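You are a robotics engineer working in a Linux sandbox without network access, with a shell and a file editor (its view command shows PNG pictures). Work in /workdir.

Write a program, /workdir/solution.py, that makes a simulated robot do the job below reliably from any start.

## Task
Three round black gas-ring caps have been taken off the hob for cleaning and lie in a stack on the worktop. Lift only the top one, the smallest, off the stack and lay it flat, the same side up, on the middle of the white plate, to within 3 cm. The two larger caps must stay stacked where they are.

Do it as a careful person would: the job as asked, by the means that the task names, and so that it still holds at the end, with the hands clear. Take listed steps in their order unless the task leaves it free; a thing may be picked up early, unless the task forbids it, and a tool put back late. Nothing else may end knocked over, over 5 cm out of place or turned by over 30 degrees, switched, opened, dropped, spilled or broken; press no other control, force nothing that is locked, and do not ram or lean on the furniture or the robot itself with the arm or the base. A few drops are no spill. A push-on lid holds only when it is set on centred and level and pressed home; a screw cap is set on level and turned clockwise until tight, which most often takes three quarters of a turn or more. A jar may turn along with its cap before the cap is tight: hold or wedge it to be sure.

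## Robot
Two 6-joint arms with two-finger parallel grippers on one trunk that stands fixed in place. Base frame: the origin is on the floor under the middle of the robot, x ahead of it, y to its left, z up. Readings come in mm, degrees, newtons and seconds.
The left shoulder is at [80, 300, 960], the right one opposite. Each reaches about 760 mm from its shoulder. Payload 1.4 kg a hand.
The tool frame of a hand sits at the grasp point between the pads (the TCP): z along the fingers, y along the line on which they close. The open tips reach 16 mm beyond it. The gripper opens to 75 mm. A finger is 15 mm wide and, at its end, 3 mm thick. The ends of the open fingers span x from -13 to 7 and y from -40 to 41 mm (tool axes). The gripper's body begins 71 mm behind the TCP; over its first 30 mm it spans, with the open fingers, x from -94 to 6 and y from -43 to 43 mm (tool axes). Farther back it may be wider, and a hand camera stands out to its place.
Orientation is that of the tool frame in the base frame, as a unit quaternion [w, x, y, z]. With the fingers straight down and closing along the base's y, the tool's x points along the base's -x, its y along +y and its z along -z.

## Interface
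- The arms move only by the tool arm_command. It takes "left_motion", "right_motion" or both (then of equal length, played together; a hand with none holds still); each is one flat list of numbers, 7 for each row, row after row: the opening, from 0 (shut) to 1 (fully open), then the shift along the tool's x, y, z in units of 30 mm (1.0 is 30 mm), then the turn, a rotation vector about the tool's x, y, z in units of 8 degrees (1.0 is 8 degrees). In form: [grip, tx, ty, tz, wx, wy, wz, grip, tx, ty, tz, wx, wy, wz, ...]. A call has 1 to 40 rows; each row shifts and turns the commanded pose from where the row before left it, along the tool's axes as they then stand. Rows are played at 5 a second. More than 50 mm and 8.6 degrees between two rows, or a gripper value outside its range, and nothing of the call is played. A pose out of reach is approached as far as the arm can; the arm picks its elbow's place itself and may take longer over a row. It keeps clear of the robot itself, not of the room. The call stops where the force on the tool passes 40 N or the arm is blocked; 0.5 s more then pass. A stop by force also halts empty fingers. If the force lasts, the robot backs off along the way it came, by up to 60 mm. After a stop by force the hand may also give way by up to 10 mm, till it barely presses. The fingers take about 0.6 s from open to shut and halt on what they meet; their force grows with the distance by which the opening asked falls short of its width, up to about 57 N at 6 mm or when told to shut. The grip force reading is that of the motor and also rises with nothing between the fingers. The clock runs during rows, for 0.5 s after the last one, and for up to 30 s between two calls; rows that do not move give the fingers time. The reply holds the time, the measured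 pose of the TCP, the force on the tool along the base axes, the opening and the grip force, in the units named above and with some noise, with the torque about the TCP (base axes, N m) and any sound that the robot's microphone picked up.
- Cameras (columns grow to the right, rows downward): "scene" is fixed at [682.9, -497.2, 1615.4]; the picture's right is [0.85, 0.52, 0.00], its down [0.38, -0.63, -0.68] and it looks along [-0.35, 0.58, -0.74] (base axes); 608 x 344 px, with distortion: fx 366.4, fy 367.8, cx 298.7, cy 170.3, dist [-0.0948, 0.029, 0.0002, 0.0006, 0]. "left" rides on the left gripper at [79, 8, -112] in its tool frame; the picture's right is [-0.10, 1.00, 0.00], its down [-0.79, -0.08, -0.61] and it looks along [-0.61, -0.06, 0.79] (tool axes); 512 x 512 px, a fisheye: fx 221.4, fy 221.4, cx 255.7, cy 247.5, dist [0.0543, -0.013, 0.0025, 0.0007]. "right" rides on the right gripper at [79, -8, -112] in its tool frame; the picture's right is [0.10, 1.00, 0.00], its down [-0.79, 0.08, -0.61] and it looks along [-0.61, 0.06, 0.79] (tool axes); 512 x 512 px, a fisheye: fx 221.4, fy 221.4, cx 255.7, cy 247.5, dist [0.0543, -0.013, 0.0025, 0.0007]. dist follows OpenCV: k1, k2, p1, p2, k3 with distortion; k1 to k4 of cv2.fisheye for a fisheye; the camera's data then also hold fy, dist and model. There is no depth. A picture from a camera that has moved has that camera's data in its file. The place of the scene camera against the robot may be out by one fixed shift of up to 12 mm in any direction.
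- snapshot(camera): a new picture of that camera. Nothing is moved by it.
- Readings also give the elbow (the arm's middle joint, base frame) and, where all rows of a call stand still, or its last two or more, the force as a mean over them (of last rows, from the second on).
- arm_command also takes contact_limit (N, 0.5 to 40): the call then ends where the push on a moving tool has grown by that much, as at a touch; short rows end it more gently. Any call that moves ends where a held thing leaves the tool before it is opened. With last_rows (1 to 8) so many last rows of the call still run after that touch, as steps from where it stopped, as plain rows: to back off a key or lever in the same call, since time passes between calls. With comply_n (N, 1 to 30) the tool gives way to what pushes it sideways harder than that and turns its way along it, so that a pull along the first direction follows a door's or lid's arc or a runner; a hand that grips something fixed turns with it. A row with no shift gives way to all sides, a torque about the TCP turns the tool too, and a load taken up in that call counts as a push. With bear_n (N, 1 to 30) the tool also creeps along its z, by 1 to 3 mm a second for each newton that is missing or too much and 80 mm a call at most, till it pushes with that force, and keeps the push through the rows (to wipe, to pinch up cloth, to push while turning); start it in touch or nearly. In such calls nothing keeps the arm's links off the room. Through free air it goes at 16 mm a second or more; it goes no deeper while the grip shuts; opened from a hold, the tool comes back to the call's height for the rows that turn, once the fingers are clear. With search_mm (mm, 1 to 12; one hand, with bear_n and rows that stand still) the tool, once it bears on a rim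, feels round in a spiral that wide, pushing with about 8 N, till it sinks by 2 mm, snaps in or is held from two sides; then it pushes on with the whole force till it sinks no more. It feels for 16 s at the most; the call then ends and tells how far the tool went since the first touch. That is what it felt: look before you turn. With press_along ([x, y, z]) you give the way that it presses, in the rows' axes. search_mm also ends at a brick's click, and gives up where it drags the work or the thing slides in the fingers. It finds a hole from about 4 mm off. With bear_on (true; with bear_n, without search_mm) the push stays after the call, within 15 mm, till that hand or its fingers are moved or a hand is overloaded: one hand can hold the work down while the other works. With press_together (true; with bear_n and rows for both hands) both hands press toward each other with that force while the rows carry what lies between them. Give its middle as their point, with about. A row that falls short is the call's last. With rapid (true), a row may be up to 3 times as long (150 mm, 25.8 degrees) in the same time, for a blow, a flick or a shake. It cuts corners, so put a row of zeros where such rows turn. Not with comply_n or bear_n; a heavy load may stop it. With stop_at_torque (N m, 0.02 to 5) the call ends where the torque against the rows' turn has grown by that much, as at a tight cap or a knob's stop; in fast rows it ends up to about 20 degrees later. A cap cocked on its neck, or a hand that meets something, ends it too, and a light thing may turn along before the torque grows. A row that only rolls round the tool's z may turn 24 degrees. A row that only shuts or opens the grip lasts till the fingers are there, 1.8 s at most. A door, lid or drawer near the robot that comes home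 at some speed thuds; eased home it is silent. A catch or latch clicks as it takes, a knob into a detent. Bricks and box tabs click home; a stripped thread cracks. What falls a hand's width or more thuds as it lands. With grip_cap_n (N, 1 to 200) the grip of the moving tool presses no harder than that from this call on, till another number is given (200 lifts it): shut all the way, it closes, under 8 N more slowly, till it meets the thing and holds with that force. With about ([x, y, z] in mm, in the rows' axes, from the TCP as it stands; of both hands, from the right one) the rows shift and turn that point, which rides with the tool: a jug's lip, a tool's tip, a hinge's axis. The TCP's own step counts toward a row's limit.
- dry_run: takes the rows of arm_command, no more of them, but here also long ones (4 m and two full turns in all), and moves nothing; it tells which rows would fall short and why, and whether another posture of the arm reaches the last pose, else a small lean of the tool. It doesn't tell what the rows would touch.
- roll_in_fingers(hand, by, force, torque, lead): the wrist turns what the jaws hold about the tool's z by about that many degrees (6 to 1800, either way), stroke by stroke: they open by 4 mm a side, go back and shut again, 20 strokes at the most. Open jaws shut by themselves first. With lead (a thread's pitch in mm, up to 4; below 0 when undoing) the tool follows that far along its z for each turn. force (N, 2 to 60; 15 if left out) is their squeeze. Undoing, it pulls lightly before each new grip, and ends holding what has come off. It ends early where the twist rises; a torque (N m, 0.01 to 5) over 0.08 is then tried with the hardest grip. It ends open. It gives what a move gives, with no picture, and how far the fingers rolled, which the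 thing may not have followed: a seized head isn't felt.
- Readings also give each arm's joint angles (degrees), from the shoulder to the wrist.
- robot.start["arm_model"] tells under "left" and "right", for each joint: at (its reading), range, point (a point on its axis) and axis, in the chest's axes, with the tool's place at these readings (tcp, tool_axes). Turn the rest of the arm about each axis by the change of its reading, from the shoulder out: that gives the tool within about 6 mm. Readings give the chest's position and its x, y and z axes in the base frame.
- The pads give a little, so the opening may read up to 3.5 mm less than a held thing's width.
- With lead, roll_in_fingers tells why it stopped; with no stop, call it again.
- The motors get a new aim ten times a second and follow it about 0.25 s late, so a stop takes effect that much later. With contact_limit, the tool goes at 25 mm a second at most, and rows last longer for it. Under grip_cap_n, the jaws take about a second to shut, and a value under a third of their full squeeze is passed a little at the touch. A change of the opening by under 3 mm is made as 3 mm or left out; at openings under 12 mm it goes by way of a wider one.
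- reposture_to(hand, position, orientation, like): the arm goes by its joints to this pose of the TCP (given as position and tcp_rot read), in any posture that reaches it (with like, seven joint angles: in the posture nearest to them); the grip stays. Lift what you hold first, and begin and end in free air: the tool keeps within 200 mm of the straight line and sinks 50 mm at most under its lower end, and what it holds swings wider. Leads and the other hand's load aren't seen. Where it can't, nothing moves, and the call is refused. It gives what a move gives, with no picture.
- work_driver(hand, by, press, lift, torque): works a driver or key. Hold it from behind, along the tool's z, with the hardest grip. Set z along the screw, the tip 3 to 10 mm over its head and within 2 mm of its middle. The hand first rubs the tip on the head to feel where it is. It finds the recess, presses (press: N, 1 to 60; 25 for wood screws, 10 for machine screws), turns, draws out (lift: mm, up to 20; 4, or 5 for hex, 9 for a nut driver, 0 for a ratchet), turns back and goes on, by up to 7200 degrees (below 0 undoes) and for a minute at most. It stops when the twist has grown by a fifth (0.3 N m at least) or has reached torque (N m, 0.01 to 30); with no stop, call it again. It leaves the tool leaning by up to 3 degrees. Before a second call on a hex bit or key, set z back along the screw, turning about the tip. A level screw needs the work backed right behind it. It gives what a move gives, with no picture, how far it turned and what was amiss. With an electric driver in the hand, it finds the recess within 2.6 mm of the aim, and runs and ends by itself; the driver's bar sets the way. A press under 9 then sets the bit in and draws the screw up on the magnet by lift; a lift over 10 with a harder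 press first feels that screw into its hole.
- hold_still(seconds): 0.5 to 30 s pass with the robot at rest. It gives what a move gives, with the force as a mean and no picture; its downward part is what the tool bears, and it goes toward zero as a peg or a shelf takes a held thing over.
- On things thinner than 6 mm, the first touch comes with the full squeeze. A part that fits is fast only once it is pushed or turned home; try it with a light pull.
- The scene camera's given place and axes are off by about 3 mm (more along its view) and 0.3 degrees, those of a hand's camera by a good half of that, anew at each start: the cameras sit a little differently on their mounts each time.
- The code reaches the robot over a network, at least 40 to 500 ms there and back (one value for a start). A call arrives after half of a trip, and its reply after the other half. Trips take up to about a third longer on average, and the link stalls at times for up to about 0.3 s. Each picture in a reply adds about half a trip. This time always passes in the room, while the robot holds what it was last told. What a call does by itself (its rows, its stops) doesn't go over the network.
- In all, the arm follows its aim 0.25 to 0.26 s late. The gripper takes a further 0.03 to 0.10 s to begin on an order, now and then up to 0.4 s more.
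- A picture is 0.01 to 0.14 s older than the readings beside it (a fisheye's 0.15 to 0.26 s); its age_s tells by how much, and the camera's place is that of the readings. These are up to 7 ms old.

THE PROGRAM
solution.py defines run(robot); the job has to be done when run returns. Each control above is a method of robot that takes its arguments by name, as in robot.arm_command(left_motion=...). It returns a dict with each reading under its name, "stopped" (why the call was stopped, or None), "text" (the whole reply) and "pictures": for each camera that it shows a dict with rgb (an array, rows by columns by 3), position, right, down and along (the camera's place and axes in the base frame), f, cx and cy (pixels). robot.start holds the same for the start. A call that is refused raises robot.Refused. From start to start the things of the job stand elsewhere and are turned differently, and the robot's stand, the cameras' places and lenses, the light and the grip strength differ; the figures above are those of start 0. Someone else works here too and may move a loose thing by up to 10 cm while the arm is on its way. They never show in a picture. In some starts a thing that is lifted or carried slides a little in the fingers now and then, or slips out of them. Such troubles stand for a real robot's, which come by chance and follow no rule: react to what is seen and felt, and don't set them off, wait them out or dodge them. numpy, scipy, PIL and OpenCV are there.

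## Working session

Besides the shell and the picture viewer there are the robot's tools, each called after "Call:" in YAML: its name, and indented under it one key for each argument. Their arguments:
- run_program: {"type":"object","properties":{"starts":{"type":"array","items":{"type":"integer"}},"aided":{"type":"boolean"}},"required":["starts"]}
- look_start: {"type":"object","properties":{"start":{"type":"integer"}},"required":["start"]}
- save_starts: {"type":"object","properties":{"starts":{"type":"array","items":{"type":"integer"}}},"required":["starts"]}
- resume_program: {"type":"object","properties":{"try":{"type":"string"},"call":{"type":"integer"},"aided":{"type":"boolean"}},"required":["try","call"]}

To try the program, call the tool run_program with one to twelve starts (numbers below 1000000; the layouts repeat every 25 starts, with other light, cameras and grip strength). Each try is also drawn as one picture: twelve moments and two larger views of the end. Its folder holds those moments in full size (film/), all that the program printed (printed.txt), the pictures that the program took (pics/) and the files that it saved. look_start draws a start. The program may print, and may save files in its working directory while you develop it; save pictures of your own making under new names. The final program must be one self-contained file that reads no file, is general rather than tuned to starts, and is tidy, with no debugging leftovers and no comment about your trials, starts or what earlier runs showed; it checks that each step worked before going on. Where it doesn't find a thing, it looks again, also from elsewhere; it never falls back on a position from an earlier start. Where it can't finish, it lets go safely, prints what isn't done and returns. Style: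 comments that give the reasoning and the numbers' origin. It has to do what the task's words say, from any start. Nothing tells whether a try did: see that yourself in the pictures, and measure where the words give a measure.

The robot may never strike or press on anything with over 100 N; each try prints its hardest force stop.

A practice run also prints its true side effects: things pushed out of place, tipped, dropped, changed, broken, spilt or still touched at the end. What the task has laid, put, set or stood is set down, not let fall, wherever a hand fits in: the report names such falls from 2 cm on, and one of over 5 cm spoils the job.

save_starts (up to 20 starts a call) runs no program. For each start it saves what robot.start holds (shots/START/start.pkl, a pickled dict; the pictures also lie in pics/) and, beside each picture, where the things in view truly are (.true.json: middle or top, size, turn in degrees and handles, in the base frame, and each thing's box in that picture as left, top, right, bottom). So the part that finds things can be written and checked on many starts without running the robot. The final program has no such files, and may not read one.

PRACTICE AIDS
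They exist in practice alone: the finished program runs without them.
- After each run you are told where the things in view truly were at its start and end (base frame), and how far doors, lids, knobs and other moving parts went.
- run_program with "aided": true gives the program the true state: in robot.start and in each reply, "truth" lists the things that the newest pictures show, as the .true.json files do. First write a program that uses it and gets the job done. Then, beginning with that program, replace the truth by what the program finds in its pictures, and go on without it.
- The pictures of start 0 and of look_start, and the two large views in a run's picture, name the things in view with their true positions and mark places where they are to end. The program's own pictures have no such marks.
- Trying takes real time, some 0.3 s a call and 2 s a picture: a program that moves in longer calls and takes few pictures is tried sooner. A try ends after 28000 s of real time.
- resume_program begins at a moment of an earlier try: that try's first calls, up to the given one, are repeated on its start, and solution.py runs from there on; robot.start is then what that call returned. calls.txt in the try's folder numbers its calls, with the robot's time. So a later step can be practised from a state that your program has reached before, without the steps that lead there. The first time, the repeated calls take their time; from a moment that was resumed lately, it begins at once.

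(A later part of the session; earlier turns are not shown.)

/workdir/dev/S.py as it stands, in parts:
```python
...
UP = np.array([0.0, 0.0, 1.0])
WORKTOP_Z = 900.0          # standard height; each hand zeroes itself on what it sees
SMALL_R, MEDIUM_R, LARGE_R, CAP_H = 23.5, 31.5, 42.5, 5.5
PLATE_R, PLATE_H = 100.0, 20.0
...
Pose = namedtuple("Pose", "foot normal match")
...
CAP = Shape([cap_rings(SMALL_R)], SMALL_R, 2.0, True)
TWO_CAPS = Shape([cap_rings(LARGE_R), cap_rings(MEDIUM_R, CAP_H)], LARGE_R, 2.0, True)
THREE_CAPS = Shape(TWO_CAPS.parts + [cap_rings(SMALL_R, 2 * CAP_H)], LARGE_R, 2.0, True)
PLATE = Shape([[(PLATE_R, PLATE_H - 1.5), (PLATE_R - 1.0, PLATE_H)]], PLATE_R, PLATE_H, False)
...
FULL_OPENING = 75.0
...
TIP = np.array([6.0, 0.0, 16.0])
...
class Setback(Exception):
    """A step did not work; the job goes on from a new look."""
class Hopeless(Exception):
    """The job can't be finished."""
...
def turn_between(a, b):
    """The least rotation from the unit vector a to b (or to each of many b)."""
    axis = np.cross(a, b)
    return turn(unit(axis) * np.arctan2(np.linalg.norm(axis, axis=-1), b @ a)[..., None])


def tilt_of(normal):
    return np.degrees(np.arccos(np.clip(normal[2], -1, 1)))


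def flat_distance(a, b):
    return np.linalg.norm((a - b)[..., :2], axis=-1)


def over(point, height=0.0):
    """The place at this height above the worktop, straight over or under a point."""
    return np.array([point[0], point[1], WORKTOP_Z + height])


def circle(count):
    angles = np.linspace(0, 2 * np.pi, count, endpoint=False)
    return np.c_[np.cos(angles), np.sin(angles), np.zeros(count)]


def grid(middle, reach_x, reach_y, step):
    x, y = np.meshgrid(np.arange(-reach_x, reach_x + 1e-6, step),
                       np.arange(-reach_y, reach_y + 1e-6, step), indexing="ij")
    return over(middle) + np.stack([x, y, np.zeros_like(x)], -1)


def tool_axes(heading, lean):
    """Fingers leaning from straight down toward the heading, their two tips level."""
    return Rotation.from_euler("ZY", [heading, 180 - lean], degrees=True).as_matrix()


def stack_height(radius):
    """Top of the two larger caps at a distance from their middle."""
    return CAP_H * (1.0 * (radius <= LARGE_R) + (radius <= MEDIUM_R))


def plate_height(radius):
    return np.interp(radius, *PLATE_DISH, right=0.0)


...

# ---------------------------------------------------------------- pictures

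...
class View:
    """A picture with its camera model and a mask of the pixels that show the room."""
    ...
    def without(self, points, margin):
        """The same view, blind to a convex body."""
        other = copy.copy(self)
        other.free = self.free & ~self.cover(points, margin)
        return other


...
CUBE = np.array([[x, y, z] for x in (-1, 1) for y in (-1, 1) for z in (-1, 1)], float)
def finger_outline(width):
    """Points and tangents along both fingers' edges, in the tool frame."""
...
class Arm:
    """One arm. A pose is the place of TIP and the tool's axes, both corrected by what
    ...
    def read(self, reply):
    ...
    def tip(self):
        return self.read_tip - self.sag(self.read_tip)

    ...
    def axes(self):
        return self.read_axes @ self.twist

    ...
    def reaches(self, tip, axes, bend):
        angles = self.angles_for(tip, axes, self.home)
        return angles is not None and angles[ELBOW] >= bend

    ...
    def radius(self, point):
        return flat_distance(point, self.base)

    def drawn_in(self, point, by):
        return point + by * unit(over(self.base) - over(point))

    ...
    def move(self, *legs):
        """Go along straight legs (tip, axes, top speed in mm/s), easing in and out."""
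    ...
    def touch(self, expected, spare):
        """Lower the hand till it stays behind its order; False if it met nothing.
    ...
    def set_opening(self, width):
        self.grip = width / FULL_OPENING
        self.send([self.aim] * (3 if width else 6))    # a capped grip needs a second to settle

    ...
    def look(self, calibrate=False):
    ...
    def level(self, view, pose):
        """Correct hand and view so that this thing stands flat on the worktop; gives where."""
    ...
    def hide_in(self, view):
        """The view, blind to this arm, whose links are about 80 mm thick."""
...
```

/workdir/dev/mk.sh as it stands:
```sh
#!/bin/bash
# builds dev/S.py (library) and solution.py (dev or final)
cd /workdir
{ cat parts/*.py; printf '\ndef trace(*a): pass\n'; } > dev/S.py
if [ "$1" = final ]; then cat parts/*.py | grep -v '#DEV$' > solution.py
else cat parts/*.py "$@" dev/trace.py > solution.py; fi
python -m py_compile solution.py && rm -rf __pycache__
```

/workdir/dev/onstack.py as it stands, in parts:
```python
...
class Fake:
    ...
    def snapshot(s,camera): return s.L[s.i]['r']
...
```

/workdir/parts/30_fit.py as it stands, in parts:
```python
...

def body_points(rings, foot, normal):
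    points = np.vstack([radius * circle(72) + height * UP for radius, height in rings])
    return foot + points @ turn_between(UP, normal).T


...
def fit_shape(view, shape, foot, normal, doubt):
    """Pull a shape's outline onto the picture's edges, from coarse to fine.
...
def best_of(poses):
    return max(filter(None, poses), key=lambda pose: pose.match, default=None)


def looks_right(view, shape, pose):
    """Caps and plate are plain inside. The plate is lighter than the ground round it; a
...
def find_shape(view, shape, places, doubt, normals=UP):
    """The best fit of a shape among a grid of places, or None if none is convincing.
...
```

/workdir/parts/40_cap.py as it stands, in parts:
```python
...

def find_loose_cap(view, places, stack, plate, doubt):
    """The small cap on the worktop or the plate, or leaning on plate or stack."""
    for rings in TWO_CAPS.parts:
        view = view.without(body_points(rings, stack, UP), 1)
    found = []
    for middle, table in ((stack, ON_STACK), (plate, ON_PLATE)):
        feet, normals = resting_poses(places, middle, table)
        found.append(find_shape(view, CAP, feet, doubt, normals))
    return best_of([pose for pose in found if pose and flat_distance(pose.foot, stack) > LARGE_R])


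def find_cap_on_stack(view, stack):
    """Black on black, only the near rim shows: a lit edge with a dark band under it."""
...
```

```bash
cd /workdir && cat > parts/60_job.py <<'E'
# ---------------------------------------------------------------- the job

ROUNDS = 30                # a round is one approach, or one try at taking and laying the cap
OPENING = 53.0             # narrow, for fingers that shut on the middle cap's top drag it along
WIDE_OPENING = 58.0        # where the cap's place is less sure, and to let go
GOOD_HOLD = 44.5           # the 47 mm rim reads 45; less means a hold on its rounded edge
# More lean reaches farther, but beyond 48 degrees the camera hangs too near the worktop.
LEANS = (25, 32, 38, 43, 48, 15)
SWINGS = (0, 20, -20, 40, -40, 60, -60, 80, -80)
SHORT_OF_MIDDLE = 18.0     # of the 30 mm allowed, so much may be given up for lack of reach

# How to take the cap: the arm, its hand's turn away from straight out, and its lean.
Grasp = namedtuple("Grasp", "arm swing lean")


class Thing:
    """The stack or the plate: the shapes it may have, and where it was last seen."""

    def __init__(self, name, *shapes):
        self.name, self.shapes, self.middle = name, shapes, None

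    def gap(self, point):
        return flat_distance(point, self.middle) - self.shapes[0].radius

    def find(self, view, places, doubt):
        return best_of(find_shape(view, shape, places, doubt) for shape in self.shapes)

    def follow(self, view, doubt):
        """Its pose if it is still about where it was, else None."""
        fits = [(shape, fit_shape(view, shape, self.middle, UP, doubt)) for shape in self.shapes]
        return best_of(pose for shape, pose in fits if looks_right(view, shape, pose))


class Job:
    def __init__(self, robot):
        self.robot = robot
        self.arms = [Arm(robot, "left"), Arm(robot, "right")]
        self.arm = None                # the one that is out over the worktop
        self.stack = Thing("stack of caps", THREE_CAPS, TWO_CAPS)
        self.plate = Thing("plate", PLATE)
        self.cap = None                # a Pose; its match is 0 till a hand has seen it there
        self.hunches = None
        self.failed = []               # grasps that did not work

    def do(self):
        self.search(self.stack)
        self.search(self.plate)
        self.cap = Pose(over(self.stack.middle, 2 * CAP_H), UP, 0)
        for _ in range(ROUNDS):
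            grasp, laid = self.plan(), False
            try:
                if self.is_ready(grasp):
                    self.take(grasp)
                    self.carry(grasp.lean)
                    laid = True
                else:
                    self.use(grasp.arm)
                    self.arm.move((self.viewpoint(self.cap.foot), self.axes_for(grasp), 150))
            except Setback as why:
                print("Looking again:", why)
                trace("SETBACK", why) #DEV
                if self.arm.width > SMALL_R:       # a slip is no fault of the grasp
                    self.failed.append(grasp)
            laid = self.let_go() and laid
            self.look_round()
            off = flat_distance(self.cap.foot, self.plate.middle)
            if laid and self.cap.match and off < 25 and tilt_of(self.cap.normal) < 10:
                print(f"The small cap lies flat on the plate, {off:.0f} mm from its middle.")
                return
        raise Hopeless("too many tries went wrong")

    # -- going about

    def viewpoint(self, point):
        """From 80 mm above and 50 mm behind a point, the fingers hide nothing round it."""
        return self.arm.drawn_in(point, 50) + 80 * UP

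    def use(self, arm):
        """Make this the working arm, with the other one out of its way."""
        if self.arm is not arm:
            self.park()
            self.arm = arm
        if arm.tip[2] < WORKTOP_Z - 10:            # it hangs in front of the worktop's edge
            arm.move((arm.drawn_in(over(arm.tip, 70), 10), arm.axes, 150))

    def park(self, inward=0.0):
        """Draw the hand back and up, to where its camera overlooks the worktop."""
        if self.arm:
            heading = -inward * np.sign(self.arm.base[1])
            place = over(self.arm.base, 170) - 330 * tool_axes(heading, 0)[:, 0]
            self.arm.move((place, tool_axes(heading, 42), 170))

    # -- looking

    def scene(self):
        view = View(self.robot.snapshot(camera="scene")["pictures"]["scene"])
        for arm in self.arms:
            view = arm.hide_in(view)
        return view

    def overviews(self):
        """Views of the worktop from one place after another, each with its doubt."""
        yield self.scene(), SCENE_DOUBT
        for arm in sorted(self.arms, key=lambda arm: arm is not self.arm):
            self.use(arm)
            for inward in (35, 0):
                self.park(inward)
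                yield arm.look(), FAR_DOUBT
            yield self.scene(), SCENE_DOUBT

    def search(self, thing):
        """Look for a thing all over the strip of worktop that the arms reach."""
        for view, doubt in self.overviews():
            pose = thing.find(view, grid([550, 0], 170, 560, 5), doubt)
            trace("search", thing.name, pose) #DEV
            if pose and pose.match > 0.7:
                thing.middle = over(pose.foot)
                return
        raise Hopeless(f"the {thing.name} is nowhere to be seen")

    def orient(self, view, point):
        """Find stack and plate anew if they are near a point, and level the hand by the
        nearer. Gives those that should have been in plain sight but were not."""
        missing, levelled = [], False
        for thing in sorted((self.stack, self.plate), key=lambda thing: thing.gap(point)):
            if thing.gap(point) > 130:
                break
            # 100 mm that someone may have moved it, and 40 by which the cameras disagree.
            pose = thing.find(view, grid(thing.middle, 140, 140, 5), NEAR_DOUBT)
            if pose is None:
                trace("not seen", thing.name, thing.gap(point), find_shape.last) #DEV
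                missing += [thing] * int(thing.gap(point) < 0)
            elif levelled:
                thing.middle = over(pose.foot)
            else:
                thing.middle, levelled = self.arm.level(view, pose), True
        return missing

    def look_round(self):
        """Look from the hand at where the cap is thought to be; if it is not there,
        think of another place."""
        view = self.arm.look(calibrate=True)
        on_top = self.stack.gap(self.cap.foot) < 0
        missing = self.orient(view, self.cap.foot)
        for thing in missing:
            self.search(thing)
        stack = self.stack.middle
        cap = top = None
        if not missing:
            if on_top or self.stack.gap(self.cap.foot) < 60:
                top = find_cap_on_stack(view, stack)
                trace("top", top.foot - stack, find_cap_on_stack.last) #DEV
            if top and top.match > 0.3 and flat_distance(top.foot, stack) < 4:
                # Light from the side shifts the rim's look by up to 3 mm.
                cap = Pose(over(stack, 2 * CAP_H), UP, top.match)
            else:
                cap = find_loose_cap(view, grid(self.cap.foot, 129, 180, 3), stack, self.plate.middle, (5, 6))
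                cap = cap or (top if top and top.match > 0.5 else None)
        note("cap", self, view, cap) #DEV
        if cap:
            self.cap, self.hunches = cap, None
            return
        self.hunches = self.hunches or self.other_places(self.cap.foot)
        place = next(self.hunches, None)
        if place is None:
            raise Hopeless("the small cap is nowhere to be seen")
        self.cap = Pose(place, UP, 0)

    def other_places(self, lost_at):
        """Where else to look for the cap: where an overview shows it, and along its way."""
        for count, (view, doubt) in enumerate(self.overviews()):
            cap = find_loose_cap(view, grid(lost_at, 140, 280, 4), self.stack.middle, self.plate.middle, doubt)
            trace("hunch", cap) #DEV
            if cap:
                yield over(cap.foot)
            if count == 0:
                for share in (0, 0.5, 1):
                    yield over(self.stack.middle + share * (self.plate.middle - self.stack.middle), 2 * CAP_H)

    def follow_cap(self, view):
        """Measure the cap again from close by."""
        if self.stack.gap(self.cap.foot) < 0:      # the stack's outline is far clearer
            pose = self.stack.follow(view, (5, 3, 1.5))
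            if pose is None:
                raise Setback("the stack is not where it was")
            offset = self.cap.foot - self.stack.middle
            self.stack.middle = self.arm.level(view, pose)
            self.cap = self.cap._replace(foot=self.stack.middle + offset)
        else:
            pose = fit_shape(without_stack(view, self.stack.middle), CAP, *self.cap[:2], (5, 3, 2))
            trace("follow", pose) #DEV
            if pose.match < 0.4:
                raise Setback("the cap is not where it was")
            self.cap = pose

    # -- planning

    def ground(self, points, margin=0.0):
        """Height over the worktop of what stands under points or within a margin of them."""
        from_stack, from_plate = (flat_distance(points, t.middle) for t in (self.stack, self.plate))
        toward_rim = np.clip(PLATE_R - from_plate - 1e-6, -margin, margin)
        return np.maximum(stack_height(from_stack - margin), plate_height(from_plate + toward_rim))

    def axes_for(self, grasp):
        heading = grasp.arm.heading(self.cap.foot) + grasp.swing
        return turn_between(UP, self.cap.normal) @ tool_axes(heading, grasp.lean)

    def intrusion(self, grasp):
        """How deep fingers or camera (a 22 mm cube) would have to go into something."""
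        hand = np.vstack([finger_outline(OPENING)[0], grasp.arm.camera_place + 14 * CUBE])
        points = self.cap.foot + (hand - TIP) @ self.axes_for(grasp).T
        return max(0.0, (WORKTOP_Z + self.ground(points, 2.0) - points[:, 2]).max())

    def destination(self, arm, lean):
        """Where this arm should lay the cap, and at what cost: on the plate's middle, or
        else on a flat spot on the way there, from which the nearer arm can go on."""
        middle, reach = self.plate.middle, arm.reach(lean, 15)
        short = arm.radius(middle) - reach
        if short <= SHORT_OF_MIDDLE:   # 30 mm of spare reach covers what is not yet measured
            return arm.drawn_in(middle, max(short, 0)), max(short + 30, 0) / 5
        spots = np.vstack([np.linspace(self.stack.middle, middle, 40), middle + 28 * circle(24)])
        flat = (self.stack.gap(spots) > 45) & ((self.plate.gap(spots) > 45) | (flat_distance(spots, middle) < 29))
        finisher = min(self.arms, key=lambda arm: arm.radius(middle))
        costs = 12 + np.maximum(arm.radius(spots) - reach + 30, 0) / 5 + np.maximum(finisher.radius(spots) - 530, 0) / 10
        costs[~flat | (arm.radius(spots) > reach)] = 100
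        return (spots[costs.argmin()] if costs.min() < 100 else None), costs.min()

    def plan(self):
        """The grasp that is clear of everything, leaves most reach and turns least."""
        options = []
        for arm in self.arms:
            for lean in LEANS:
                # Near full stretch the hand is hard to steer, so keep 45 mm in hand to pick up.
                stretch = max(arm.radius(self.cap.foot) + 45 - arm.reach(lean, 15), 0) / 4
                cost = self.destination(arm, lean)[1] + stretch + abs(lean - 25) / 10 + 3 * (arm is not self.arm)
                for swing in SWINGS:
                    grasp = Grasp(arm, swing, lean)
                    options.append((cost + abs(swing) / 15 + 10 * self.intrusion(grasp)
                                    + 1.5 * self.failed.count(grasp), grasp))
        for cost, grasp in sorted(options, key=lambda option: option[0]):
            if self.intrusion(grasp) < 5 and grasp.arm.reaches(self.cap.foot, self.axes_for(grasp), 35):
                trace("plan", grasp.arm.side, grasp[1:], "cost", cost, "intr", self.intrusion(grasp), "r", grasp.arm.radius(self.cap.foot), grasp.arm.radius(self.plate.middle)) #DEV
                return grasp
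        raise Hopeless("no hand gets at the small cap")

    def is_ready(self, grasp):
        """Whether this arm has seen the cap from about where the grasp sets out."""
        return (grasp.arm is self.arm and self.cap.match > 0
                and np.linalg.norm(self.arm.tip - self.viewpoint(self.cap.foot)) < 50
                and Rotation.from_matrix(self.axes_for(grasp).T @ self.arm.axes).magnitude() < np.radians(25))

    # -- handling the cap

    def take(self, grasp):
        """Come down over the cap by eye, feel for what it lies on, and shut the fingers."""
        arm = self.arm
        askew = 0 < flat_distance(self.cap.foot, self.stack.middle) < LARGE_R
        opening = WIDE_OPENING if askew or len(self.failed) > 1 else OPENING
        arm.set_opening(opening)
        for height in (32, 14, 7, 7, 7, 7):        # at 7 mm the tips are just above the cap
            arm.move((self.cap.foot + height * UP, self.axes_for(grasp), 70 if height > 20 else 25))
            self.follow_cap(arm.look(calibrate=height > 10))
            off = arm.tip - height * UP - self.cap.foot
            beside = abs(off @ self.axes_for(grasp)[:, 1])
            roll = np.degrees(abs(arm.axes[:, 1] @ self.cap.normal))
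            trace("align", height, off, "beside", beside, "roll", roll) #DEV
            if height == 7 and beside < 1.3 and flat_distance(arm.tip, self.cap.foot) < 2 and roll < 0.7:
                break
        if beside > 2.5:
            raise Setback("the fingers would not line up with the cap")

        # The tips touch 1 mm above the cap's underside. Beside a tilted cap or one that
        # overhangs there may be nothing to touch, and the eye has to do.
        bedded = tilt_of(self.cap.normal) < 5 and not askew
        arm.touch(arm.tip[2] - self.cap.foot[2] - 1, 7.5 if bedded else 2.5)
        height = arm.tip[2] - self.cap.foot[2]
        if height > 4.5:
            raise Setback("a finger came down on something")
        arm.set_opening(0)
        trace("GRIP height", height, "off", arm.tip - self.cap.foot, "width", arm.width) #DEV
        if not GOOD_HOLD - 0.4 * len(self.failed) < arm.width < 2 * SMALL_R + 2:
            raise Setback(f"the fingers shut to {arm.width:.1f} mm, which is not the small cap's rim")

    def carry(self, lean):
        """Lift the cap and bring it, level and low, to just over where it is to lie."""
        arm = self.arm
        legs = [(arm.tip + 8 * UP, arm.axes, 30)]
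        spot = self.destination(arm, lean)[0]
        for _ in range(6):
            if spot is None:
                raise Setback("the plate is out of this arm's reach")
            # The height grows less sure along the way, by up to 10 mm.
            way = flat_distance(arm.tip, spot)
            height = self.ground(np.linspace(arm.tip, spot, 60), 30).max() + (17 if way > 60 else 10)
            if legs and height > legs[0][0][2] - WORKTOP_Z + 3:
                legs.append((over(arm.tip, height), turn_between(self.cap.normal, UP) @ arm.axes, 70))
            elif not legs and height > arm.tip[2] - WORKTOP_Z + 5:
                legs.append((arm.drawn_in(over(arm.tip, height), 10), arm.axes, 70))
            place = arm.drawn_in(over(spot, height), max(arm.radius(spot) - arm.reach(lean, height), 0))
            arm.move(*legs, (place, tool_axes(arm.heading(spot), lean), 170 if way > 60 else 50))
            if not arm.holds:
                raise Setback("the cap has slipped out")
            if self.orient(arm.look(), arm.tip):
                raise Setback("the plate is not where it was")
            legs, spot = [], self.destination(arm, lean)[0]
            trace("carry", "tip", arm.tip, "spot", spot, "w", arm.width) #DEV
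            if spot is not None and flat_distance(arm.tip, spot) < 5 and way <= 60:
                return
        raise Setback("the hand would not come to rest over its aim")

    def let_go(self):
        """Set down what the hand holds, open it and draw back. True if the cap was held
        till it touched down."""
        arm, set_down = self.arm, False
        for _ in range(3):
            try:
                if arm.holds:
                    above = arm.tip[2] - WORKTOP_Z - self.ground(arm.tip, SMALL_R) - 1
                    set_down = arm.touch(above, 20) and arm.holds
                if arm.grip == 0:
                    self.cap = Pose(over(arm.tip, self.ground(arm.tip)), UP, 0)
                    arm.set_opening(min(max(OPENING, arm.width + 8), FULL_OPENING))
                if WORKTOP_Z - 10 < arm.tip[2] < WORKTOP_Z + 55:
                    arm.move((arm.drawn_in(arm.tip, 2) + 10 * UP, arm.axes, 30),
                             (self.viewpoint(over(arm.tip, self.ground(arm.tip))), arm.axes, 120))
                return set_down
            except Setback as why:
                print("While letting go:", why)
        raise Hopeless("the hand can't get clear")

    def finish(self):
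        if self.arm:
            self.let_go()
            self.park()


def run(robot):
    job = Job(robot)
    for step, aim in ((job.do, "the small cap has not been laid on the middle of the plate"),
                      (job.finish, "the hand has not been drawn back")):
        try:
            step()
        except (Hopeless, Setback, robot.Refused) as why:
            print(f"Not done: {aim} ({why}).")
E
python - <<'E'
p='parts/40_cap.py'; s=open(p).read()
s=s.replace('''def find_loose_cap(view, places, stack, plate, doubt):
    """The small cap on the worktop or the plate, or leaning on plate or stack."""
    for rings in TWO_CAPS.parts:
        view = view.without(body_points(rings, stack, UP), 1)
    found = []
''','''def without_stack(view, stack):
    return view.without(body_points(sum(TWO_CAPS.parts, []), stack, UP), 1)


def find_loose_cap(view, places, stack, plate, doubt):
    """The small cap on the worktop or the plate, or leaning on plate or stack."""
    view, found = without_stack(view, stack), []
''')
open(p,'w').write(s)
p='parts/30_fit.py'; s=open(p).read()
s=s.replace('''def body_points''','''# How far a view may be out in height and tilt: the scene camera's, and a hand's from
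# near by and from afar, where the arm's few degrees of error come to more.
SCENE_DOUBT, NEAR_DOUBT, FAR_DOUBT = (8, 0.5), (15, 4), (35, 4)


def body_points''',1)
open(p,'w').write(s)
E
cat > dev/trace.py <<'E'


import pickle as _pk
np.set_printoptions(suppress=True, linewidth=250, precision=2, legacy="1.25")
_LOG, _TXT, _NOTES, _TRUTH = [], [], [], {}
def trace(*a):
    _TXT.append("[%d] " % (len(_LOG) - 1) + " ".join("%.2f" % x if isinstance(x, float) else str(x) for x in a))
def note(tag, job, view, cap):
    i = max(k for k, l in enumerate(_LOG) if job.arm.side in l["r"].get("pictures", {}))
    _NOTES.append(dict(i=i, side=job.arm.side, position=view.position, axes=view.axes, free=np.packbits(view.free), stack=job.stack.middle, plate=job.plate.middle, guess=tuple(job.cap), cap=cap and tuple(cap), truth=dict(_TRUTH)))
    out = ["CAP", cap and ("d_stack", cap.foot - job.stack.middle, "d_plate", cap.foot - job.plate.middle, "tilt %.1f m %.2f" % (tilt_of(cap.normal), cap.match))]
    if "small burner cap" in _TRUTH and "side plate" in _TRUTH and "large burner cap" in _TRUTH:
        c = np.array(_TRUTH["small burner cap"]["centre"]) - [0, 0, 2.75]
        out += ["TRUE", c - over(_TRUTH["large burner cap"]["centre"]), c - over(_TRUTH["side plate"]["centre"]), _TRUTH["small burner cap"]["tilt"]]
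    trace(*out)
class _Spy:
    def __init__(s, robot):
        s._r = robot; s.start = robot.start; s.Refused = robot.Refused
        s._note("start", {}, robot.start)
    def _note(s, name, kw, r):
        _LOG.append(dict(name=name, kw=kw, r=r))
        for t in r.get("truth", []): _TRUTH[t["name"]] = t
        if r.get("stopped"): trace("STOPPED", r["stopped"], r.get("time_s"))
        for k in r:
            if "sound" in k or "reach" in k or "heard" in k: trace("NOTE", k, r[k])
    def __getattr__(s, name):
        def call(**kw):
            r = getattr(s._r, name)(**kw); s._note(name, kw, r); return r
        return call
_run = run
def run(robot):
    try: _run(_Spy(robot))
    finally:
        _pk.dump(_LOG, open("log.pkl", "wb")); _pk.dump(_NOTES, open("notes.pkl", "wb")); open("trace.txt", "w").write("\n".join(_TXT) + "\n")
E
dev/mk.sh; python -c "import numpy; print(numpy.__version__); import solution"; rm -rf __pycache__; df -h /workdir | tail -1
```

```text
2.3.5
/dev/vda        252G  1.9G   80G   3% /
```

Call:
run_program:
  starts: [4]
  aided: true

```text
start 4: the program ran to its end; ended at 59 s after 39 calls; force stops 0; side effects: none; picture: runs/008_start4/film.png
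truly, at the start (base frame, mm): small burner cap middle [470.0, -57.0, 914.0], turned -90.0 degrees; side plate middle [469.0, -387.0, 910.0], turned -73.0 degrees; oven mode dial middle [337.0, 205.0, 806.0], turned to 0.0 degrees (shut 0.0, open 270.0); oven temperature dial middle [337.0, -135.0, 806.0], turned to 0.0 degrees (shut 0.0, open 260.0); large burner cap middle [470.0, -57.0, 903.0], turned -90.0 degrees; medium burner cap middle [470.0, -57.0, 908.0], turned -90.0 degrees; top kitchen unit drawer middle [597.0, -542.0, 778.0], slid to 0.0 (shut 0.0, open 475.0); front left knob middle [677.0, 155.0, 916.0], turned to 0.0 degrees (shut 0.0, open 160.0); whisk middle [645.0, 540.0, 927.0], turned 86.0 degrees; front right knob middle [677.0, -85.0, 916.0], turned to 0.0 degrees (shut 0.0, open 160.0); back left knob middle [677.0, 75.0, 916.0], turned to 0.0 degrees (shut 0.0, open 160.0)
truly, at the end (base frame, mm): small burner cap middle [466.0, -388.0, 909.0], turned -133.0 degrees; side plate middle [469.0, -387.0, 910.0], turned -73.0 degrees; oven mode dial middle [337.0, 205.0, 806.0], turned to 0.0 degrees (shut 0.0, open 270.0); medium burner cap middle [470.0, -56.0, 908.0], turned -89.0 degrees; large burner cap middle [470.0, -57.0, 903.0], turned -90.0 degrees; oven temperature dial middle [337.0, -135.0, 806.0], turned to 0.0 degrees (shut 0.0, open 260.0); front left knob middle [677.0, 155.0, 916.0], turned to 0.0 degrees (shut 0.0, open 160.0); whisk middle [645.0, 540.0, 927.0], turned 86.0 degrees; front right knob middle [677.0, -85.0, 916.0], turned to 0.0 degrees (shut 0.0, open 160.0); back left knob middle [677.0, 75.0, 916.0], turned to 0.0 degrees (shut 0.0, open 160.0); measuring jug middle [775.0, 435.0, 972.0], turned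 60.0 degrees; top kitchen unit drawer middle [597.0, -542.0, 778.0], slid to 0.0 (shut 0.0, open 475.0); back right knob middle [677.0, -5.0, 916.0], turned to 0.0 degrees (shut 0.0, open 160.0)
truly, parts that move: oven mode dial turns from 0 (shut) to 270 (open) degrees: 0 at the start, 0 to 0 on the way, 0 at the end; oven temperature dial turns from 0 (shut) to 260 (open) degrees: 0 at the start, 0 to 0 on the way, 0 at the end; top kitchen unit drawer slides from 0 (shut) to 475 (open) mm: 0 at the start, 0 to 0 on the way, 0 at the end; front left knob turns from 0 (shut) to 160 (open) degrees: 0 at the start, 0 to 0 on the way, 0 at the end; front right knob turns from 0 (shut) to 160 (open) degrees: 0 at the start, 0 to 0 on the way, 0 at the end; back left knob turns from 0 (shut) to 160 (open) degrees: 0 at the start, 0 to 0 on the way, 0 at the end; back right knob turns from 0 (shut) to 160 (open) degrees: 0 at the start, 0 to 0 on the way, 0 at the end; oven door turns from 0 (shut) to 88 (open) degrees: -0 at the start, -0 to -0 on the way, -0 at the end
The small cap lies flat on the plate, 2 mm from its middle.
```

```bash
cd /workdir && sed -E 's/ short .* elbow/ elbow/; s/  +/ /g' runs/008_start4/trace.txt | cut -c1-200
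```

```text
[1] search stack of caps Pose(foot=array([468.91, -59.21, 899.79]), normal=array([-0., -0., 1.]), match=0.88359704636747)
[2] search plate Pose(foot=array([ 468.23, -392.51, 898.96]), normal=array([-0., 0., 1.]), match=0.5396555054114848)
[3] move left [290.8 298.03 970. ] err [-0.14 -0.07 0.41] elbow 103.65
[4] move left [ 330.32 110.62 1070. ] err [ 0.49 -0.28 2.81] elbow 100.51
[5] search plate None
[6] move left [ 390. 299.9 1070. ] err [ 0.83 -0.53 0.15] elbow 100.61
[7] search plate None
[8] search plate Pose(foot=array([ 468.33, -392.68, 898.87]), normal=array([-0., 0., 1.]), match=0.5297067675456028)
[9] move left [ 390. 299.9 1070. ] err [ 0.1 -0.93 -1.43] elbow 101.04
[10] move right [ 290.36 -299.87 970. ] err [ 0.77 -0.16 -1.17] elbow 103.54
[11] move right [ 330.32 -110.82 1070. ] err [ 1.03 -1.51 2.76] elbow 100.80
[12] search plate None
[13] move right [ 390. -300.1 1070. ] err [ 1.93 -2.03 -0.71] elbow 100.69
[14] search plate Pose(foot=array([ 479.6 , -390.21, 915.52]), normal=array([-0.03, 0.05, 1. ]), match=0.9382904757594704)
[14] plan right (0, 25) cost 0.00 intr 0.00 r 474.59 429.17
[15] move right [425.83 -84.59 991. ] err [-1.03 -1.06 1.91] elbow 75.09
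[16] level right tilt [-1.83 0.17] foot [471.52 -48.94 900.36] m 0.96 sunk 0.36 r 423.16 tip-foot [-46.72 -36.71 92.55]
[16] top [ 1.16 -1.25 11. ] (0.771357500994647, 0.23400648876472754)
[16] CAP ('d_stack', array([ 0., 0., 11.]), 'd_plate', array([ -8.08, 341.27, 11. ]), 'tilt 0.0 m 0.77') TRUE [ 0. 0. 11.25] [ 1. 330. 11.25] 0
[16] plan right (0, 25) cost 0.00 intr 0.00 r 482.11 429.17
[18] move right [471.52 -48.94 943. ] err [0.21 0.46 1.23] elbow 68.04
[19] level right tilt [-0.07 -0.1 ] foot [472.99 -52.06 899.02] m 0.95 sunk -0.63 r 482.53 tip-foot [-1.26 3.59 45.21]
[19] align 32 [-1.26 3.59 2.21] beside 3.73 roll 0.07
[20] move right [472.99 -52.06 925. ] err [-2.84 -1.08 -2.32] elbow 73.29
[21] level right tilt [0.15 0.1 ] foot [473.53 -53.14 900.06] m 0.95 sunk -0.57 r 478.76 tip-foot [-3.38 -0.01 22.62]
[21] align 14 [-3.38 -0.01 -2.38] beside 1.73 roll 0.05
[22] move right [473.53 -53.14 918. ] err [-1.86 0.14 -1.25] elbow 74.28
[23] level right tilt [0.11 0.1 ] foot [473.65 -53.43 900.15] m 0.94 sunk -0.42 r 480.14 tip-foot [-1.98 0.42 16.61]
[23] align 7 [-1.98 0.42 -1.39] beside 1.38 roll 0.08
[24] move right [473.65 -53.43 918. ] err [-1.07 0.89 -0.05] elbow 73.53
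[25] level right tilt [0.07 0. ] foot [473.61 -53.39 899.71] m 0.94 sunk -0.71 r 481.16 tip-foot [-1.02 0.86 18.25]
[25] align 7 [-1.02 0.86 0.25] beside 1.26 roll 0.06
[27] touch 6.25 8.75 z 912.81 911.20
[28] touch 6.25 11.25 z 911.20 911.19
[29] GRIP height 0.19 off [0.66 1.02 0.05] width 45.20
[30] move right [ 479.6 -390.21 937. ] err [ 0.32 0.42 -1.78] elbow 87.72
[31] level right tilt [-0.54 -0.25] foot [ 470.16 -391.87 901.88] m 0.86 sunk 1.17 r 429.39 tip-foot [ 9.75 2.08 33.34]
[31] carry tip [ 479.92 -389.79 933.34] spot [ 470.16 -391.87 900. ] w 45.20
[32] move right [ 470.16 -391.87 916.2 ] err [-1.67 -0.42 -2.12] elbow 95.01
[33] level right tilt [0.31 0.2 ] foot [ 470.24 -390.45 900.89] m 0.82 sunk 2.06 r 418.77 tip-foot [-1.74 -1.84 13.19]
[33] carry tip [ 468.5 -392.29 913.19] spot [ 470.24 -390.45 900. ] w 45.20
[35] touch 5.99 8.49 z 906.47 905.97
[37] move right [ 420.72 -380.29 986.2 ] err [0.84 0.15 0.7 ] elbow 92.15
[38] level right tilt [0.19 0.72] foot [ 470.24 -386.37 904.09] m 0.94 sunk 6.16 r 370.32 tip-foot [-48.67 6.23 82.8 ]
[38] CAP ('d_stack', array([ -1.96, -334.59, 0.32]), 'd_plate', array([ 1.41, -1.61, 0.32]), 'tilt 1.0 m 0.96') TRUE [ -4. -331. 6.25] [-3. -1. 6.25] 0
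[39] move right [ 390. -300.1 1070. ] err [ 0.38 -0.35 0.9 ] elbow 100.79
```

View /workdir/runs/008_start4/film.png

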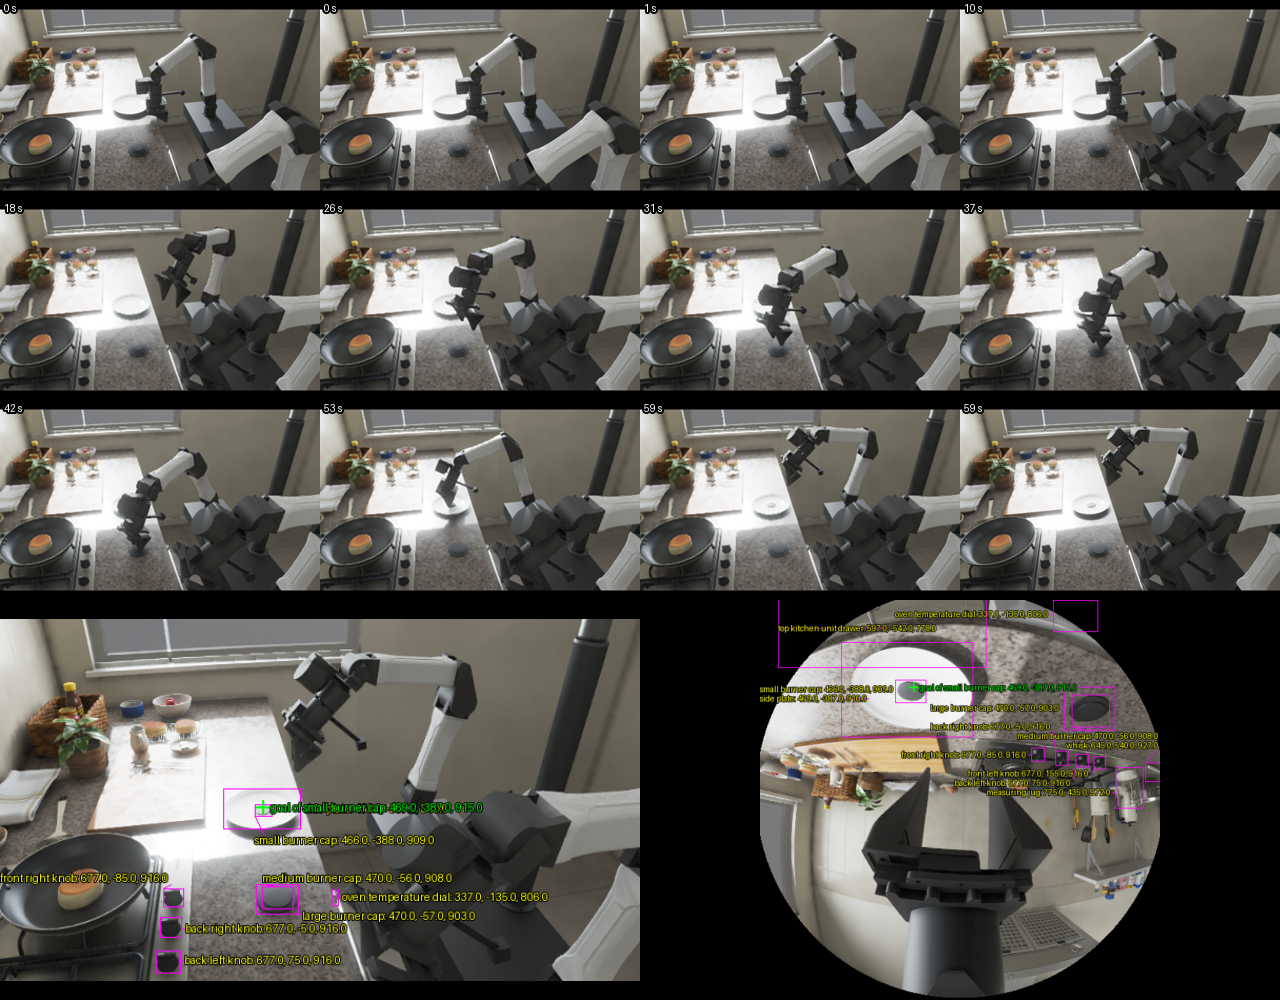

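Call:
run_program:
  starts: [0,3,5,19,23]
  aided: true

```text
start 0: the program ran to its end; ended at 228 s after 140 calls; force stops 0; side effects: none; picture: runs/009_start0/film.png
truly, at the start (base frame, mm): small burner cap middle [470.0, 254.0, 914.0], turned -90.0 degrees; side plate middle [472.0, -56.0, 910.0], turned -32.0 degrees; oven mode dial middle [337.0, 205.0, 806.0], turned to 0.0 degrees (shut 0.0, open 270.0); large burner cap middle [470.0, 254.0, 903.0], turned -90.0 degrees; medium burner cap middle [470.0, 254.0, 908.0], turned -90.0 degrees; oven temperature dial middle [337.0, -135.0, 806.0], turned to 0.0 degrees (shut 0.0, open 260.0); top kitchen unit drawer middle [597.0, -542.0, 778.0], slid to 0.0 (shut 0.0, open 475.0); front left knob middle [677.0, 155.0, 916.0], turned to 0.0 degrees (shut 0.0, open 160.0); whisk middle [645.0, 540.0, 927.0], turned 86.0 degrees; front right knob middle [677.0, -85.0, 916.0], turned to 0.0 degrees (shut 0.0, open 160.0); back left knob middle [677.0, 75.0, 916.0], turned to 0.0 degrees (shut 0.0, open 160.0)
truly, at the end (base frame, mm): small burner cap middle [469.0, -54.0, 909.0], turned -164.0 degrees; side plate middle [472.0, -56.0, 910.0], turned -32.0 degrees; medium burner cap middle [469.0, 255.0, 908.0], turned -89.0 degrees; large burner cap middle [470.0, 254.0, 903.0], turned -90.0 degrees; oven temperature dial middle [337.0, -135.0, 806.0], turned to 0.0 degrees (shut 0.0, open 260.0); front left knob middle [677.0, 155.0, 916.0], turned to 0.0 degrees (shut 0.0, open 160.0); whisk middle [645.0, 540.0, 927.0], turned 86.0 degrees; front right knob middle [677.0, -85.0, 916.0], turned to 0.0 degrees (shut 0.0, open 160.0); back left knob middle [677.0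, 75.0, 916.0], turned to 0.0 degrees (shut 0.0, open 160.0); measuring jug middle [775.0, 435.0, 972.0], turned 60.0 degrees; top kitchen unit drawer middle [597.0, -542.0, 778.0], slid to 0.0 (shut 0.0, open 475.0); back right knob middle [677.0, -5.0, 916.0], turned to 0.0 degrees (shut 0.0, open 160.0)
truly, parts that move: oven mode dial turns from 0 (shut) to 270 (open) degrees: 0 at the start, 0 to 0 on the way, 0 at the end; oven temperature dial turns from 0 (shut) to 260 (open) degrees: 0 at the start, 0 to 0 on the way, 0 at the end; top kitchen unit drawer slides from 0 (shut) to 475 (open) mm: 0 at the start, 0 to 0 on the way, 0 at the end; front left knob turns from 0 (shut) to 160 (open) degrees: 0 at the start, 0 to 0 on the way, 0 at the end; front right knob turns from 0 (shut) to 160 (open) degrees: 0 at the start, 0 to 0 on the way, 0 at the end; back left knob turns from 0 (shut) to 160 (open) degrees: 0 at the start, 0 to 0 on the way, 0 at the end; back right knob turns from 0 (shut) to 160 (open) degrees: 0 at the start, 0 to 0 on the way, 0 at the end; oven door turns from 0 (shut) to 88 (open) degrees: -0 at the start, -0 to -0 on the way, -0 at the end
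Looking again: the stack is not where it was
Looking again: the stack is not where it was
Looking again: the stack is not where it was
Looking again: the stack is not where it was
Looking again: the stack is not where it was
Looking again: the stack is not where it was
Looking again: the stack is not where it was
Looking again: the stack is not where it was
Looking again: the stack is not where it was
Looking again: the stack is not where it was
Looking again: the stack is not where it was
Looking again: the stack is not where it was
Looking again: the stack is not where it was
Looking again: the stack is not where it was
Looking again: the plate is not where it was
Not done: the small cap has not been laid on the middle of the plate (no hand gets at the small cap).

start 3: the program ran to its end; ended at 96 s after 56 calls; force stops 0; side effects: none; picture: runs/009_start3/film.png
truly, at the start (base frame, mm): small burner cap middle [520.0, 248.0, 914.0], turned -90.0 degrees; side plate middle [589.0, -83.0, 910.0], turned 2.0 degrees; oven mode dial middle [387.0, 255.0, 806.0], turned to 0.0 degrees (shut 0.0, open 270.0); large burner cap middle [520.0, 248.0, 903.0], turned -90.0 degrees; medium burner cap middle [520.0, 248.0, 908.0], turned -90.0 degrees; oven temperature dial middle [387.0, -85.0, 806.0], turned to 0.0 degrees (shut 0.0, open 260.0); top kitchen unit drawer middle [647.0, -492.0, 778.0], slid to 0.0 (shut 0.0, open 475.0); front left knob middle [727.0, 205.0, 916.0], turned to 0.0 degrees (shut 0.0, open 160.0); oven door middle [416.0, 85.0, 520.0], turned to -0.0 degrees (shut 0.0, open 88.0)
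truly, at the end (base frame, mm): small burner cap middle [584.0, -85.0, 909.0], turned -140.0 degrees; side plate middle [589.0, -83.0, 910.0], turned 2.0 degrees; medium burner cap middle [520.0, 248.0, 908.0], turned -90.0 degrees; large burner cap middle [520.0, 248.0, 903.0], turned -90.0 degrees; oven temperature dial middle [387.0, -85.0, 806.0], turned to 0.0 degrees (shut 0.0, open 260.0); front left knob middle [727.0, 205.0, 916.0], turned to 0.0 degrees (shut 0.0, open 160.0); back left knob middle [727.0, 125.0, 916.0], turned to 0.0 degrees (shut 0.0, open 160.0); whisk middle [695.0, 590.0, 927.0], turned 86.0 degrees; top kitchen unit drawer middle [647.0, -492.0, 778.0], slid to 0.0 (shut 0.0, open 475.0)
truly, parts that move: oven mode dial turns from 0 (shut) to 270 (open) degrees: 0 at the start, 0 to 0 on the way, 0 at the end; oven temperature dial turns from 0 (shut) to 260 (open) degrees: 0 at the start, 0 to 0 on the way, 0 at the end; top kitchen unit drawer slides from 0 (shut) to 475 (open) mm: 0 at the start, 0 to 0 on the way, 0 at the end; front left knob turns from 0 (shut) to 160 (open) degrees: 0 at the start, 0 to 0 on the way, 0 at the end; oven door turns from 0 (shut) to 88 (open) degrees: -0 at the start, -0 to -0 on the way, -0 at the end; back left knob turns from 0 (shut) to 160 (open) degrees: 0 at the start, 0 to 0 on the way, 0 at the end; back right knob turns from 0 (shut) to 160 (open) degrees: 0 at the start, 0 to 0 on the way, 0 at the end; front right knob turns from 0 (shut) to 160 (open) degrees: 0 at the start, 0 to 0 on the way, 0 at the end
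Looking again: the stack is not where it was
Looking again: the plate is not where it was
The small cap lies flat on the plate, 1 mm from its middle.

start 5: the program ran to its end; ended at 143 s after 87 calls; force stops 0; side effects: none; picture: runs/009_start5/film.png
truly, at the start (base frame, mm): small burner cap middle [520.0, 158.0, 914.0], turned -90.0 degrees; side plate middle [574.0, -203.0, 910.0], turned 134.0 degrees; oven temperature dial middle [387.0, -235.0, 806.0], turned to 0.0 degrees (shut 0.0, open 260.0); oven mode dial middle [387.0, 105.0, 806.0], turned to 0.0 degrees (shut 0.0, open 270.0); large burner cap middle [520.0, 158.0, 903.0], turned -90.0 degrees; medium burner cap middle [520.0, 158.0, 908.0], turned -90.0 degrees; whisk middle [695.0, 440.0, 927.0], turned 86.0 degrees; front right knob middle [727.0, -185.0, 916.0], turned to 0.0 degrees (shut 0.0, open 160.0); oven door middle [416.0, -65.0, 520.0], turned to -0.0 degrees (shut 0.0, open 88.0)
truly, at the end (base frame, mm): small burner cap middle [570.0, -204.0, 909.0], turned -167.0 degrees; side plate middle [574.0, -203.0, 910.0], turned 134.0 degrees; medium burner cap middle [519.0, 162.0, 908.0], turned -90.0 degrees; large burner cap middle [520.0, 158.0, 903.0], turned -90.0 degrees; oven temperature dial middle [387.0, -235.0, 806.0], turned to 0.0 degrees (shut 0.0, open 260.0); oven mode dial middle [387.0, 105.0, 806.0], turned to 0.0 degrees (shut 0.0, open 270.0); whisk middle [695.0, 440.0, 927.0], turned 86.0 degrees; front right knob middle [727.0, -185.0, 916.0], turned to 0.0 degrees (shut 0.0, open 160.0); back right knob middle [727.0, -105.0, 916.0], turned to 0.0 degrees (shut 0.0, open 160.0)
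truly, parts that move: oven temperature dial turns from 0 (shut) to 260 (open) degrees: 0 at the start, 0 to 0 on the way, 0 at the end; oven mode dial turns from 0 (shut) to 270 (open) degrees: 0 at the start, 0 to 0 on the way, 0 at the end; front right knob turns from 0 (shut) to 160 (open) degrees: 0 at the start, 0 to 0 on the way, 0 at the end; oven door turns from 0 (shut) to 88 (open) degrees: -0 at the start, -0 to -0 on the way, -0 at the end; front left knob turns from 0 (shut) to 160 (open) degrees: 0 at the start, 0 to 0 on the way, 0 at the end; back left knob turns from 0 (shut) to 160 (open) degrees: 0 at the start, 0 to 0 on the way, 0 at the end; back right knob turns from 0 (shut) to 160 (open) degrees: 0 at the start, 0 to 0 on the way, 0 at the end
Looking again: a finger came down on something
Looking again: stopped in row 13 (right hand): the held thing left the tool; the commanded pose is now the measured one
Looking again: stopped in row 5 (right hand): the held thing left the tool; the commanded pose is now the measured one
The small cap lies flat on the plate, 2 mm from its middle.

start 19: the program ran to its end; ended at 29 s after 14 calls; force stops 0; side effects: none; picture: runs/009_start19/film.png
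truly, at the start (base frame, mm): small burner cap middle [470.0, -26.0, 914.0], turned -90.0 degrees; side plate middle [523.0, -206.0, 910.0], turned -73.0 degrees; oven mode dial middle [337.0, 205.0, 806.0], turned to 0.0 degrees (shut 0.0, open 270.0); oven temperature dial middle [337.0, -135.0, 806.0], turned to 0.0 degrees (shut 0.0, open 260.0); large burner cap middle [470.0, -26.0, 903.0], turned -90.0 degrees; medium burner cap middle [470.0, -26.0, 908.0], turned -90.0 degrees; top kitchen unit drawer middle [597.0, -542.0, 778.0], slid to 0.0 (shut 0.0, open 475.0); whisk middle [645.0, 540.0, 927.0], turned 86.0 degrees; front left knob middle [677.0, 155.0, 916.0], turned to 0.0 degrees (shut 0.0, open 160.0); front right knob middle [677.0, -85.0, 916.0], turned to 0.0 degrees (shut 0.0, open 160.0); back left knob middle [677.0, 75.0, 916.0], turned to 0.0 degrees (shut 0.0, open 160.0)
truly, at the end (base frame, mm): small burner cap middle [470.0, -26.0, 914.0], turned -90.0 degrees; side plate middle [523.0, -206.0, 910.0], turned -73.0 degrees; oven mode dial middle [337.0, 205.0, 806.0], turned to 0.0 degrees (shut 0.0, open 270.0); oven temperature dial middle [337.0, -135.0, 806.0], turned to 0.0 degrees (shut 0.0, open 260.0); medium burner cap middle [470.0, -26.0, 908.0], turned -90.0 degrees; large burner cap middle [470.0, -26.0, 903.0], turned -90.0 degrees; front left knob middle [677.0, 155.0, 916.0], turned to 0.0 degrees (shut 0.0, open 160.0); whisk middle [645.0, 540.0, 927.0], turned 86.0 degrees; front right knob middle [677.0, -85.0, 916.0], turned to 0.0 degrees (shut 0.0, open 160.0); back left knob middle [677.0, 75.0, 916.0], turned to 0.0 degrees (shut 0.0, open 160.0); measuring jug middle [775.0, 435.0, 972.0], turned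 60.0 degrees; top kitchen unit drawer middle [597.0, -542.0, 778.0], slid to 0.0 (shut 0.0, open 475.0)
truly, parts that move: oven mode dial turns from 0 (shut) to 270 (open) degrees: 0 at the start, 0 to 0 on the way, 0 at the end; oven temperature dial turns from 0 (shut) to 260 (open) degrees: 0 at the start, 0 to 0 on the way, 0 at the end; top kitchen unit drawer slides from 0 (shut) to 475 (open) mm: 0 at the start, 0 to 0 on the way, 0 at the end; front left knob turns from 0 (shut) to 160 (open) degrees: 0 at the start, 0 to 0 on the way, 0 at the end; front right knob turns from 0 (shut) to 160 (open) degrees: 0 at the start, 0 to 0 on the way, 0 at the end; back left knob turns from 0 (shut) to 160 (open) degrees: 0 at the start, 0 to 0 on the way, 0 at the end; back right knob turns from 0 (shut) to 160 (open) degrees: 0 at the start, 0 to 0 on the way, 0 at the end
Not done: the small cap has not been laid on the middle of the plate (no hand gets at the small cap).

start 23: the program ran to its end; ended at 217 s after 106 calls; force stops 0; side effects: none; picture: runs/009_start23/film.png
truly, at the start (base frame, mm): small burner cap middle [570.0, 173.0, 914.0], turned -90.0 degrees; side plate middle [637.0, -23.0, 910.0], turned 44.0 degrees; oven mode dial middle [437.0, 205.0, 806.0], turned to 0.0 degrees (shut 0.0, open 270.0); oven temperature dial middle [437.0, -135.0, 806.0], turned to 0.0 degrees (shut 0.0, open 260.0); large burner cap middle [570.0, 173.0, 903.0], turned -90.0 degrees; medium burner cap middle [570.0, 173.0, 908.0], turned -90.0 degrees; top kitchen unit drawer middle [697.0, -542.0, 778.0], slid to 0.0 (shut 0.0, open 475.0); whisk middle [745.0, 540.0, 927.0], turned 86.0 degrees; front left knob middle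 [777.0, 155.0, 916.0], turned to 0.0 degrees (shut 0.0, open 160.0); front right knob middle [777.0, -85.0, 916.0], turned to 0.0 degrees (shut 0.0, open 160.0); back left knob middle [777.0, 75.0, 916.0], turned to 0.0 degrees (shut 0.0, open 160.0)
truly, at the end (base frame, mm): small burner cap middle [571.0, 160.0, 914.0], turned -106.0 degrees; side plate middle [637.0, -23.0, 910.0], turned 44.0 degrees; oven temperature dial middle [437.0, -135.0, 806.0], turned to 0.0 degrees (shut 0.0, open 260.0); medium burner cap middle [570.0, 173.0, 908.0], turned -90.0 degrees; large burner cap middle [570.0, 173.0, 903.0], turned -90.0 degrees; oven mode dial middle [437.0, 205.0, 806.0], turned to 0.0 degrees (shut 0.0, open 270.0); top kitchen unit drawer middle [697.0, -542.0, 778.0], slid to 0.0 (shut 0.0, open 475.0); front right knob middle [777.0, -85.0, 916.0], turned to 0.0 degrees (shut 0.0, open 160.0); whisk middle [745.0, 540.0, 927.0], turned 86.0 degrees; front left knob middle [777.0, 155.0, 916.0], turned to 0.0 degrees (shut 0.0, open 160.0)
truly, parts that move: oven mode dial turns from 0 (shut) to 270 (open) degrees: 0 at the start, 0 to 0 on the way, 0 at the end; oven temperature dial turns from 0 (shut) to 260 (open) degrees: 0 at the start, 0 to 0 on the way, 0 at the end; top kitchen unit drawer slides from 0 (shut) to 475 (open) mm: 0 at the start, 0 to 0 on the way, 0 at the end; front left knob turns from 0 (shut) to 160 (open) degrees: 0 at the start, 0 to 0 on the way, 0 at the end; front right knob turns from 0 (shut) to 160 (open) degrees: 0 at the start, 0 to 0 on the way, 0 at the end; back left knob turns from 0 (shut) to 160 (open) degrees: 0 at the start, 0 to 0 on the way, 0 at the end; back right knob turns from 0 (shut) to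 160 (open) degrees: 0 at the start, 0 to 0 on the way, 0 at the end; oven door turns from 0 (shut) to 88 (open) degrees: -0 at the start, -0 to -0 on the way, -0 at the end
Looking again: the stack is not where it was
Looking again: the stack is not where it was
Looking again: the stack is not where it was
Looking again: the stack is not where it was
Looking again: the stack is not where it was
Looking again: the stack is not where it was
Looking again: the stack is not where it was
Looking again: the stack is not where it was
Looking again: the stack is not where it was
Looking again: stopped in row 10 (left hand): the held thing left the tool; the commanded pose is now the measured one
Looking again: the stack is not where it was
Not done: the small cap has not been laid on the middle of the plate (no hand gets at the small cap).
```

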